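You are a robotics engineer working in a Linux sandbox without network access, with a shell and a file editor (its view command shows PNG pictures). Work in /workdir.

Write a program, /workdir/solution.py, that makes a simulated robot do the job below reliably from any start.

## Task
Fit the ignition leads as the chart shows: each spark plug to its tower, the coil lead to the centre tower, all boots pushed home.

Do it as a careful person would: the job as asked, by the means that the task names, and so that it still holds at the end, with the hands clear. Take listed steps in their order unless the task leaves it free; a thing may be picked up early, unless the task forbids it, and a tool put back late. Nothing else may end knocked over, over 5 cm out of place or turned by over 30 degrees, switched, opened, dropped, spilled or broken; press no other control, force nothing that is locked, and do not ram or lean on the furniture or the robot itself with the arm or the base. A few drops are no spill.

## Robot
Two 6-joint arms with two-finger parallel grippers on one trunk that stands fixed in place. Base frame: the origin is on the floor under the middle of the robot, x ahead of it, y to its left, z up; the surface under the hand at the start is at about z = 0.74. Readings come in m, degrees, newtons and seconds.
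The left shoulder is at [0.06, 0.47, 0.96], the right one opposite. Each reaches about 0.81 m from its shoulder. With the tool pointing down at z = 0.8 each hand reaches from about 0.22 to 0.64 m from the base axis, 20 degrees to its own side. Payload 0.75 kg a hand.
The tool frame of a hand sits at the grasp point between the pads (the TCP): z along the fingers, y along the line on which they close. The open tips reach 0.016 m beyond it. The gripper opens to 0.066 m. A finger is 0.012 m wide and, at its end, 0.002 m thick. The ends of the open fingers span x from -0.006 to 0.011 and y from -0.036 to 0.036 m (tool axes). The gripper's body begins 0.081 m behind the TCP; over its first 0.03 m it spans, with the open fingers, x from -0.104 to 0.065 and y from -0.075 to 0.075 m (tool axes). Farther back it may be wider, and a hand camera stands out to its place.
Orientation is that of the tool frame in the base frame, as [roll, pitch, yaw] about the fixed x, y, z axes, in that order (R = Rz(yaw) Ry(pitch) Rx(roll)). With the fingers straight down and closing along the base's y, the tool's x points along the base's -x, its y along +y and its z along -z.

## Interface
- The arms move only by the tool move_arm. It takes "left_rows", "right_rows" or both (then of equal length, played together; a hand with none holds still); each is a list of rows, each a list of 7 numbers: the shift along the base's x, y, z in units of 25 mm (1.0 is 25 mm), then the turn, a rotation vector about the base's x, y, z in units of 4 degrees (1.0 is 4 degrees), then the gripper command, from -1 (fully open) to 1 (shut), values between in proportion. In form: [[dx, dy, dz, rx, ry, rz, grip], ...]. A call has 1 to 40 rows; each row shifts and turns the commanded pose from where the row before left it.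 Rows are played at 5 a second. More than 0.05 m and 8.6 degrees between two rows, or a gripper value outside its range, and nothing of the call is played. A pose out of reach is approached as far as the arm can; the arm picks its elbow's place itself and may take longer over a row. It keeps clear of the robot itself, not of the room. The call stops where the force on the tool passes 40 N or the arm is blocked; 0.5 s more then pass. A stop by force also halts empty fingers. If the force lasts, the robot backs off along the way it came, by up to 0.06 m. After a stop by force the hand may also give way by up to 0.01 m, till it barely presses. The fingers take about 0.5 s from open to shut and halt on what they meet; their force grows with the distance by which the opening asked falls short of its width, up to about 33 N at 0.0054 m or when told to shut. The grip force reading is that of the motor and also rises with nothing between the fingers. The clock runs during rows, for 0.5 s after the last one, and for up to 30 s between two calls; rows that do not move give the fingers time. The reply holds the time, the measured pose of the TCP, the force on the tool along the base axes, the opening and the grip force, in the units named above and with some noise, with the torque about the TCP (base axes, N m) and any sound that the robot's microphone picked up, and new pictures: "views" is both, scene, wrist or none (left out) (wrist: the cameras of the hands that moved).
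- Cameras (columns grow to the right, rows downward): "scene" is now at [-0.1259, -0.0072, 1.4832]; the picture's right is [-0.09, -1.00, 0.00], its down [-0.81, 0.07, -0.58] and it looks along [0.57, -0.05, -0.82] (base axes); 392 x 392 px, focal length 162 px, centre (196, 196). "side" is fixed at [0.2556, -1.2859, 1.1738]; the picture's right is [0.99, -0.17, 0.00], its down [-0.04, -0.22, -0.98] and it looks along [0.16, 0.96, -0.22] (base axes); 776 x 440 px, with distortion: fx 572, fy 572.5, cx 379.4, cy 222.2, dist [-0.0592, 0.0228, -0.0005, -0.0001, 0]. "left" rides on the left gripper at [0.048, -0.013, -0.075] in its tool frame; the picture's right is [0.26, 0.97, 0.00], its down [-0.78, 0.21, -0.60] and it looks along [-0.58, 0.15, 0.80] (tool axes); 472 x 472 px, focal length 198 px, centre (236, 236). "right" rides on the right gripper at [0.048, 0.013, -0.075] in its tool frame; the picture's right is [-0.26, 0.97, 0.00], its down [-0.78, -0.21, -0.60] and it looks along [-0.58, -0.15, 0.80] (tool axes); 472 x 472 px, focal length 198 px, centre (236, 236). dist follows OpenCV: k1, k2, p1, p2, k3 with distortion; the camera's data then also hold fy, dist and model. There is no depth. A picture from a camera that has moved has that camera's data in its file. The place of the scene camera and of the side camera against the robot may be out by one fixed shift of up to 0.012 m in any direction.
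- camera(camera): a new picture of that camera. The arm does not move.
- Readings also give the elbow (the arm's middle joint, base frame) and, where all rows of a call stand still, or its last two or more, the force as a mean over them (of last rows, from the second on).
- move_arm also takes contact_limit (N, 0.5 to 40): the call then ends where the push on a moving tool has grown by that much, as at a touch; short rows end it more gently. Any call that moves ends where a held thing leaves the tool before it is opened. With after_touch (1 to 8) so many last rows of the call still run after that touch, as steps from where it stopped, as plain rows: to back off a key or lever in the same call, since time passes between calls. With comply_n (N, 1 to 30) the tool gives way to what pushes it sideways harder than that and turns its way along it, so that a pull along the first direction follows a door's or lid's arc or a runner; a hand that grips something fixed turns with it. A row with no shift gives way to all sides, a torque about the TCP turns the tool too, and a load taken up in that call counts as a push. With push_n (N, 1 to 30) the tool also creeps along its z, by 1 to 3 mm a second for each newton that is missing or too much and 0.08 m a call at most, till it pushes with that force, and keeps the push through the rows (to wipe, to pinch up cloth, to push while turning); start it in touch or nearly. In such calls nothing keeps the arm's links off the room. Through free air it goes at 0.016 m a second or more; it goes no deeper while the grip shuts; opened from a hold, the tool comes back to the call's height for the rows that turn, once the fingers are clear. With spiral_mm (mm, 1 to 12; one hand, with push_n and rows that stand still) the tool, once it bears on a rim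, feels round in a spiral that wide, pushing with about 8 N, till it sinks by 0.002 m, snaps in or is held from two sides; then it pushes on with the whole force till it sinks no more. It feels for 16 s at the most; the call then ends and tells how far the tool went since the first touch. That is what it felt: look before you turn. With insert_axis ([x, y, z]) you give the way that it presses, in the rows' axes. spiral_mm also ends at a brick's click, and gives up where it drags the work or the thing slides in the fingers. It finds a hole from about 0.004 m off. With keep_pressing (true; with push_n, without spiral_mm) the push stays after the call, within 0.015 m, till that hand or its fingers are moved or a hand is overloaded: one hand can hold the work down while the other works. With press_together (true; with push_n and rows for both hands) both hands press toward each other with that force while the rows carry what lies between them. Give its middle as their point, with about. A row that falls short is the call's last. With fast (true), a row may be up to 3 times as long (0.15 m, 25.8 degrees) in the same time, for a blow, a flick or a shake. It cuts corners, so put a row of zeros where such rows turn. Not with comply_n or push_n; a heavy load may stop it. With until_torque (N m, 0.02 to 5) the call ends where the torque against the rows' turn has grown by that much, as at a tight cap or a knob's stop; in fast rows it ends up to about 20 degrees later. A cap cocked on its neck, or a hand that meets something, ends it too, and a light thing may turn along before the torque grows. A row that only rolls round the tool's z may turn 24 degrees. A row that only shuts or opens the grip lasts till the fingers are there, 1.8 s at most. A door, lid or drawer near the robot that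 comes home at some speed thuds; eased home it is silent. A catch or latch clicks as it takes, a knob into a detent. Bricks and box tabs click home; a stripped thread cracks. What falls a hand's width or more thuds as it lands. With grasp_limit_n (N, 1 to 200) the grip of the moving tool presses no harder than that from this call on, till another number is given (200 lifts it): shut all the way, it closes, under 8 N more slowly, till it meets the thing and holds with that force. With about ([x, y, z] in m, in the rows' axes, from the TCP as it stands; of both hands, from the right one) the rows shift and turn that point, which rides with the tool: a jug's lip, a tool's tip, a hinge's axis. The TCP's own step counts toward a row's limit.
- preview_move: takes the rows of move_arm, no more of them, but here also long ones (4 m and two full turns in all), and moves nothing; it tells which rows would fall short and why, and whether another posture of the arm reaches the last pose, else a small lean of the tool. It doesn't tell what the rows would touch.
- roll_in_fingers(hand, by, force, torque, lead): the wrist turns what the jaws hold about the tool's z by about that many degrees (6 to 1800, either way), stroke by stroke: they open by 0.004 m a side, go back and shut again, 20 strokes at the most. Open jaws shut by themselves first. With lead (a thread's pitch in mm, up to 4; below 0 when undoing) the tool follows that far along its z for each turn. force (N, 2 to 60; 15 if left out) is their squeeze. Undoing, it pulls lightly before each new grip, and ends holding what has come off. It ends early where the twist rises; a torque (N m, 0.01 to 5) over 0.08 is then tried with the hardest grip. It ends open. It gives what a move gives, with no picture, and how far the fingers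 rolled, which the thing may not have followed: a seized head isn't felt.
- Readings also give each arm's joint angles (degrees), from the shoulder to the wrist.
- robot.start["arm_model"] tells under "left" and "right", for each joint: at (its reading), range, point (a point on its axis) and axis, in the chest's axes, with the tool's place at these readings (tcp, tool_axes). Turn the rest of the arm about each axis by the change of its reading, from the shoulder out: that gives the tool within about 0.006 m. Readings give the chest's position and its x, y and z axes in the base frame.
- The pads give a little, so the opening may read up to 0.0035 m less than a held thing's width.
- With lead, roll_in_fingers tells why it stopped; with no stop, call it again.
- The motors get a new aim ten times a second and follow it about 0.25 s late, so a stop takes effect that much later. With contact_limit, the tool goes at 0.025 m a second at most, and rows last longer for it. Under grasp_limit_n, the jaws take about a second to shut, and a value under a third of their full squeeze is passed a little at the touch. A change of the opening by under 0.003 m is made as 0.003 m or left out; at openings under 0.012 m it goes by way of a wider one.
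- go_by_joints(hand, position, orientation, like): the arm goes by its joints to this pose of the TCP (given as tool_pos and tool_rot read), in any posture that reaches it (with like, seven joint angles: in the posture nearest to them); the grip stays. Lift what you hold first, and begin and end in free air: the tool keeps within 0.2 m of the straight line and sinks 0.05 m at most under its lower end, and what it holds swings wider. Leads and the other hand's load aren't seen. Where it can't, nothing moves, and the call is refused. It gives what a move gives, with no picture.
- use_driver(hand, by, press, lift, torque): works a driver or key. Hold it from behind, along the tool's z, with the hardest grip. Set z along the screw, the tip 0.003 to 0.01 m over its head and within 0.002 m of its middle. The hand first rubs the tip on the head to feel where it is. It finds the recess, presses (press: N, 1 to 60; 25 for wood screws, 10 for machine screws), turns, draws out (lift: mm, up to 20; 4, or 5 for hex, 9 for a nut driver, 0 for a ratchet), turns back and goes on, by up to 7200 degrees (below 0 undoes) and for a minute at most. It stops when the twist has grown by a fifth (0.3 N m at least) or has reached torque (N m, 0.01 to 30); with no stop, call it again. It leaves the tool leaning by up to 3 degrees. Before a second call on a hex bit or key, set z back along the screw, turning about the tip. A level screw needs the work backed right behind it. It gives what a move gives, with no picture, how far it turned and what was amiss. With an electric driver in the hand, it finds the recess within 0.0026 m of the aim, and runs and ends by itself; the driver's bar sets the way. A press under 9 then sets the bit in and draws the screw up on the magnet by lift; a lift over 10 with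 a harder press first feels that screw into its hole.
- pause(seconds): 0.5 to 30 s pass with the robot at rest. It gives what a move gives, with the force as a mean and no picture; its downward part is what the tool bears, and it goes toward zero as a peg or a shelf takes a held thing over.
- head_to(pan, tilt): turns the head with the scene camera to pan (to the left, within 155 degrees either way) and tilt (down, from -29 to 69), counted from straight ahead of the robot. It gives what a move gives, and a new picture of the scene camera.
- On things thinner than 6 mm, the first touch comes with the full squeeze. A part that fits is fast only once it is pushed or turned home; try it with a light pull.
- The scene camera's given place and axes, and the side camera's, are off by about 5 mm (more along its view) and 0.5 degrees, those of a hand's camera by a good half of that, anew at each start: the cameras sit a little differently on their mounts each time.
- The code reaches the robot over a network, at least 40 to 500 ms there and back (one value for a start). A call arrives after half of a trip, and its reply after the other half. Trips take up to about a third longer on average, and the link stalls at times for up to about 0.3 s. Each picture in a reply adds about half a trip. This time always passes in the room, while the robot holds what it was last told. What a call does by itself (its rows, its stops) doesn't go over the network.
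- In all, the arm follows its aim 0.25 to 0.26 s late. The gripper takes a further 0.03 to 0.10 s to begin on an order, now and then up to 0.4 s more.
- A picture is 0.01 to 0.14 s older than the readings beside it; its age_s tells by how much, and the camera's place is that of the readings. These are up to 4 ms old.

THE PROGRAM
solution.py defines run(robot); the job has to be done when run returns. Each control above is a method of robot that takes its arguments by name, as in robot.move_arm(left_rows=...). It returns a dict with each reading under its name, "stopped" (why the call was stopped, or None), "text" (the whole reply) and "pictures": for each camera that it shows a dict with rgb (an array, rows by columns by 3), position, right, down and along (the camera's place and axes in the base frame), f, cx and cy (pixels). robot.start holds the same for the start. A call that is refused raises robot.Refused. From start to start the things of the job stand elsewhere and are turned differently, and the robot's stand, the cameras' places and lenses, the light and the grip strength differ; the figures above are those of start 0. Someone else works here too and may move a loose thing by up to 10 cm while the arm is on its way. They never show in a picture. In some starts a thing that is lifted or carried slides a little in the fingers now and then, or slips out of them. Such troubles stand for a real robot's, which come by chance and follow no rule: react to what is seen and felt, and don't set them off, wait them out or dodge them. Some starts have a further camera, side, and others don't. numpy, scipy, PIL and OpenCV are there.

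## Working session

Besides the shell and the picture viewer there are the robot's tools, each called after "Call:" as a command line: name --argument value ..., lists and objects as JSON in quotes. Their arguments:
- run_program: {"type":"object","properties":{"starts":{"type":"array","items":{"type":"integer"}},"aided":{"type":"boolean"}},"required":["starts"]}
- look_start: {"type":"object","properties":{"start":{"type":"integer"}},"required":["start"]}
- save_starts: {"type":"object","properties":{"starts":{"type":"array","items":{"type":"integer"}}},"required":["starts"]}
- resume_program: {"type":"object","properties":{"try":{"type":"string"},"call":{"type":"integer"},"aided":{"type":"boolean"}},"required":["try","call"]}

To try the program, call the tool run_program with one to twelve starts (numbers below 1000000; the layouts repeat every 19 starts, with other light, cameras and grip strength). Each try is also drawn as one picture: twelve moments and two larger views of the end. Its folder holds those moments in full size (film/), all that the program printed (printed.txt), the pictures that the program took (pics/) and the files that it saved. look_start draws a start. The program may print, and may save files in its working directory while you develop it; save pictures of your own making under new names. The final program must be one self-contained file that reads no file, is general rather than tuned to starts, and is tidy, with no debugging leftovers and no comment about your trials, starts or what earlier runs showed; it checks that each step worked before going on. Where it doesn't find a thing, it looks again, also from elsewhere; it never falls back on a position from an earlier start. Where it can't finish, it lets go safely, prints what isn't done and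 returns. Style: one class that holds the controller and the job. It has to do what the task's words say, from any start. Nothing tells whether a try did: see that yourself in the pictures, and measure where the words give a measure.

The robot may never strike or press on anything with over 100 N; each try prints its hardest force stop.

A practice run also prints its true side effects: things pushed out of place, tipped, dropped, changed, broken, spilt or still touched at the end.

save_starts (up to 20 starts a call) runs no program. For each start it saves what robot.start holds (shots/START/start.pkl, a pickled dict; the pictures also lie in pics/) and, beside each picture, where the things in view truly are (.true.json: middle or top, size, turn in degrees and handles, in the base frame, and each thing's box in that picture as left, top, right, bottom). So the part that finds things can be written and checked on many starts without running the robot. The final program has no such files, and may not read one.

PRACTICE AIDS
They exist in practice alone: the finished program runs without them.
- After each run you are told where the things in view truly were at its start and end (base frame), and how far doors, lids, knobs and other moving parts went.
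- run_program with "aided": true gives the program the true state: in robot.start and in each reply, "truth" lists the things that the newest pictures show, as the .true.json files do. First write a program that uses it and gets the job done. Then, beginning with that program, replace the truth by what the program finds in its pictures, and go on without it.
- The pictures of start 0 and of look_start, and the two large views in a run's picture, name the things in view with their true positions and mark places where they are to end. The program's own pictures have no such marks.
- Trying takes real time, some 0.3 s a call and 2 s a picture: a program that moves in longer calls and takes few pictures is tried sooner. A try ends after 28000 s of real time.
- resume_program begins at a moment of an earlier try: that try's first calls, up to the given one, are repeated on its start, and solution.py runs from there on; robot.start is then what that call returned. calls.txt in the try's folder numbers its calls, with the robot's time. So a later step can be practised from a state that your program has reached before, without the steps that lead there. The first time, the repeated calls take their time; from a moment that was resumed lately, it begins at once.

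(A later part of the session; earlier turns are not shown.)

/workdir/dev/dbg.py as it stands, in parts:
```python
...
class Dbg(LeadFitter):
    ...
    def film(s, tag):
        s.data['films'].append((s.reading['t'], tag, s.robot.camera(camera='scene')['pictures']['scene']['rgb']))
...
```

```bash
cd /workdir && md5sum solution.py dev/final_034.py; ls runs/034_start134 runs/034_start134/film | head -40; head -c 900 runs/034_start134/calls.txt; echo; for d in runs/034_*; do echo "$d | $(tr '\n' '|' < $d/printed.txt | cut -c1-200) | thud $(grep -c thud $d/calls.txt) pop $(grep -c 'pop' $d/calls.txt) snap $(grep -c snap $d/calls.txt) stop $(grep -ci 'stop' $d/calls.txt)"; done
```

```text
8b9ee0c7589c16df5e3c3e9796efbe1a  solution.py
8b9ee0c7589c16df5e3c3e9796efbe1a  dev/final_034.py
runs/034_start134:
calls.txt
film
film.png
pics
printed.txt
solution.py

runs/034_start134/film:
00_0s.png
01_41s.png
02_71s.png
03_133s.png
04_198s.png
05_290s.png
06_362s.png
07_521s.png
08_741s.png
09_969s.png
10_1074s.png
11_1206s.png
1 1.3 s move_arm
2 2.3 s move_arm
3 4.2 s move_arm
4 5.3 s move_arm
5 7.5 s move_arm
6 8.6 s move_arm
7 11.4 s move_arm
8 12.4 s move_arm
9 14.5 s move_arm
10 15.6 s move_arm
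11 18.2 s move_arm
12 19.4 s move_arm
13 22.6 s move_arm
14 23.6 s move_arm
15 26.0 s move_arm
16 27.0 s move_arm
17 34.4 s move_arm
18 35.5 s move_arm
19 38.0 s move_arm
20 39.0 s move_arm
21 41.2 s move_arm
22 42.3 s move_arm
23 44.6 s move_arm
24 45.6 s move_arm
25 51.1 s move_arm
26 52.1 s move_arm
27 53.9 s move_arm
28 55.0 s move_arm
29 57.0 s move_arm
30 58.1 s move_arm
31 65.8 s move_arm
32 67.0 s move_arm
33 68.0 s move_arm
34 69.0 s move_arm
35 71.2 s move_arm
36 72.2 s move_arm
37 74.6 s move_arm
38 75.6 s move_arm
39 77.7 s move_arm
40 78.8 s move_arm
41 81.3 s move_arm
42 82.2 s move_arm
43 84.4 s move_arm
44 85.5 s move_arm
45 110.6 s preview_move
46 118.5 s move_arm
47 119.5 s move_arm
48 121.1 s move
runs/034_start127 | All leads are fitted and home.| | thud 0 pop 0 snap 0 stop 0
runs/034_start128 | All leads are fitted and home.| | thud 0 pop 0 snap 0 stop 0
runs/034_start129 | All leads are fitted and home.| | thud 0 pop 0 snap 0 stop 0
runs/034_start130 | All leads are fitted and home.| | thud 0 pop 0 snap 0 stop 0
runs/034_start131 | All leads are fitted and home.| | thud 0 pop 0 snap 0 stop 0
runs/034_start132 | All leads are fitted and home.| | thud 0 pop 0 snap 0 stop 0
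runs/034_start133 | All leads are fitted and home.| | thud 0 pop 0 snap 0 stop 0
runs/034_start134 | Setback: stopped in row 2 (left hand): the held thing left the tool; the commanded pose is now the measured one|All leads are fitted and home.| | thud 0 pop 0 snap 0 stop 0
runs/034_start135 | All leads are fitted and home.| | thud 0 pop 0 snap 0 stop 0
runs/034_start136 | All leads are fitted and home.| | thud 0 pop 0 snap 0 stop 0
```

View /workdir/runs/034_start134/film.png

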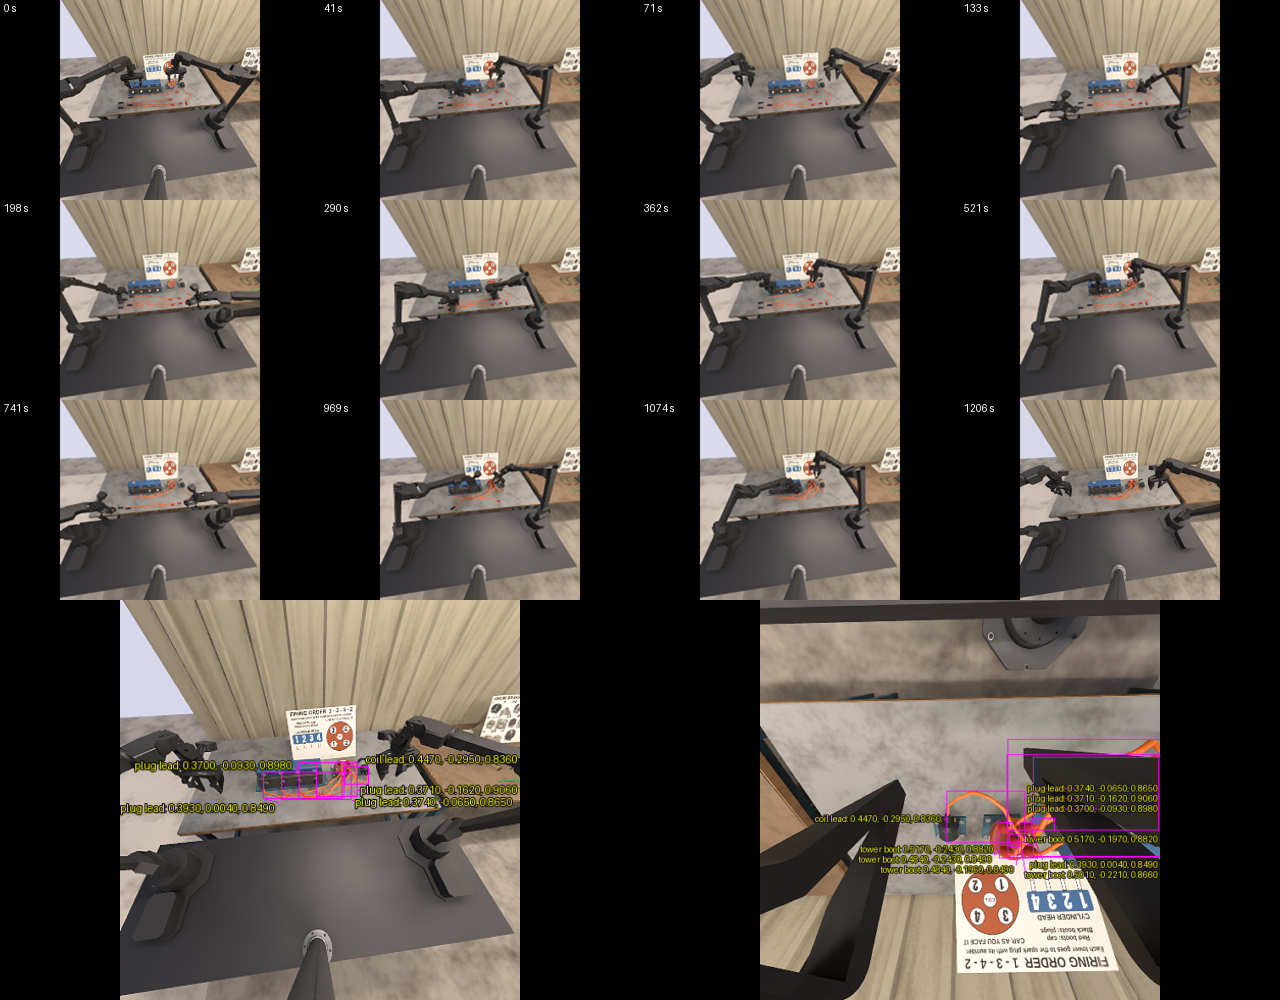

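```bash
cd /workdir && python3 - <<'E'
import glob, cv2, numpy as np
ims=[]
for d in sorted(glob.glob('runs/034_*')):
    im=cv2.imread(d+'/film.png')[600:1000,760:1160]
    im=cv2.rotate(im,cv2.ROTATE_180)[:300].copy()
    cv2.putText(im,d[-3:],(5,290),0,0.8,(0,255,0),2); ims.append(im)
ims+= [np.zeros_like(ims[0])]*2
cv2.imwrite('v/end034.png',np.vstack([np.hstack(ims[i:i+4]) for i in (0,4,8)]))
E
for d in runs/034_*; do cmp $d/solution.py solution.py; done; grep -nE "open\(|pickle|imread|imwrite|truth|/workdir|TODO|start [0-9]|run [0-9]" solution.py; grep -n "^class \|^def run" solution.py; grep -n "#" solution.py | grep -v -- "-----" | wc -l
```

```text
1088:class Setback(Exception):
1092:class Stopped(Setback):
1096:class LeadFitter:
1816:def run(robot):
27
```

View /workdir/v/end034.png

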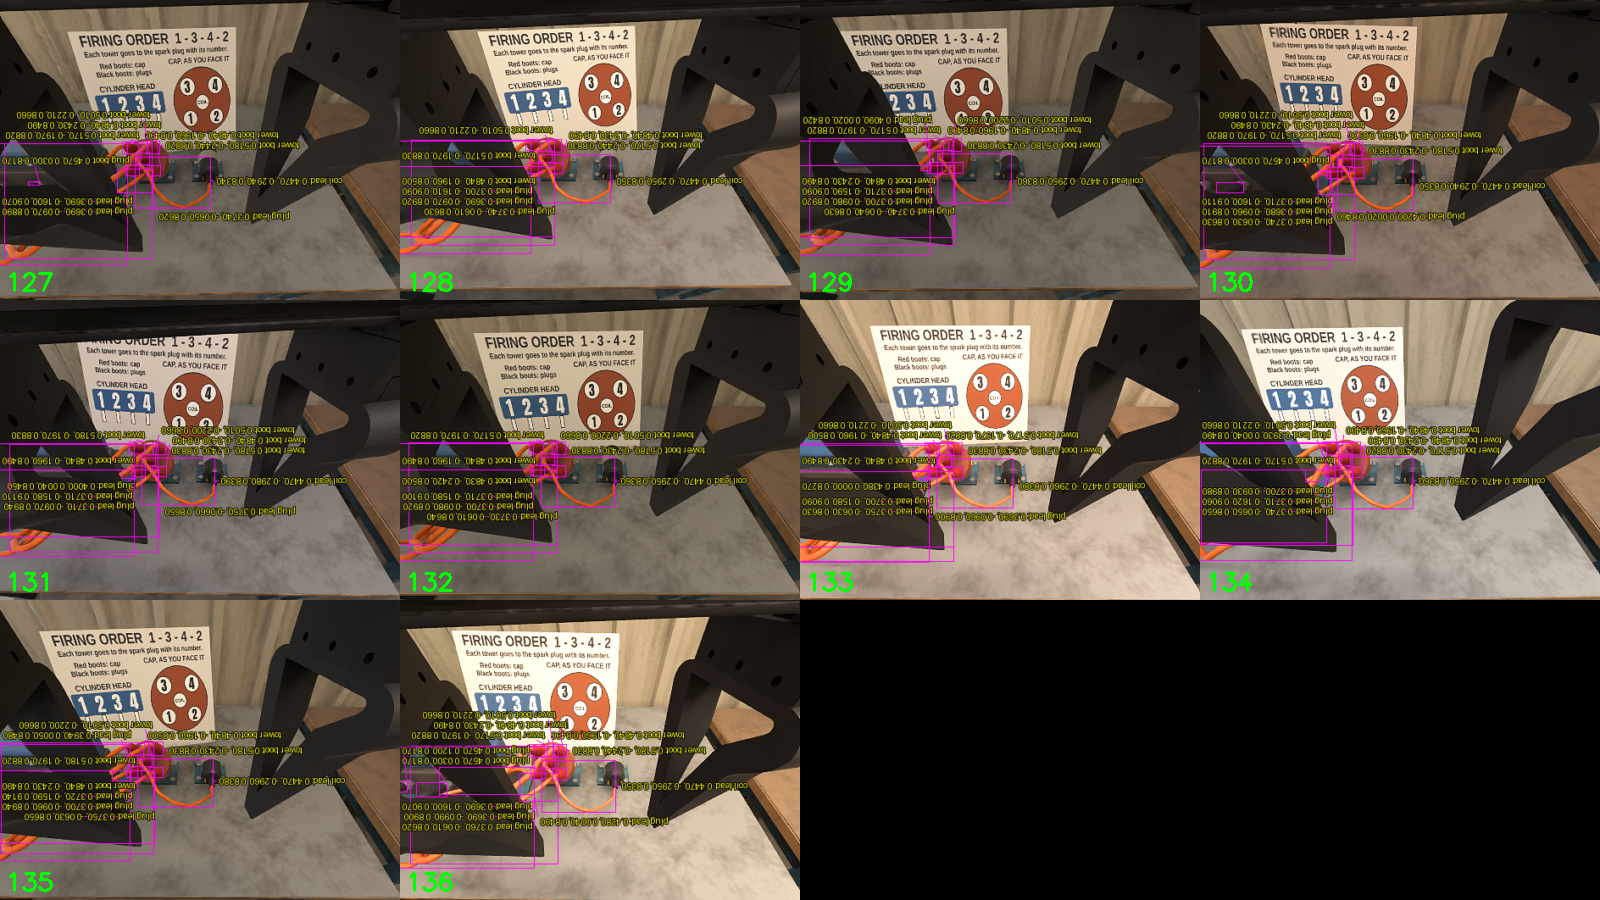

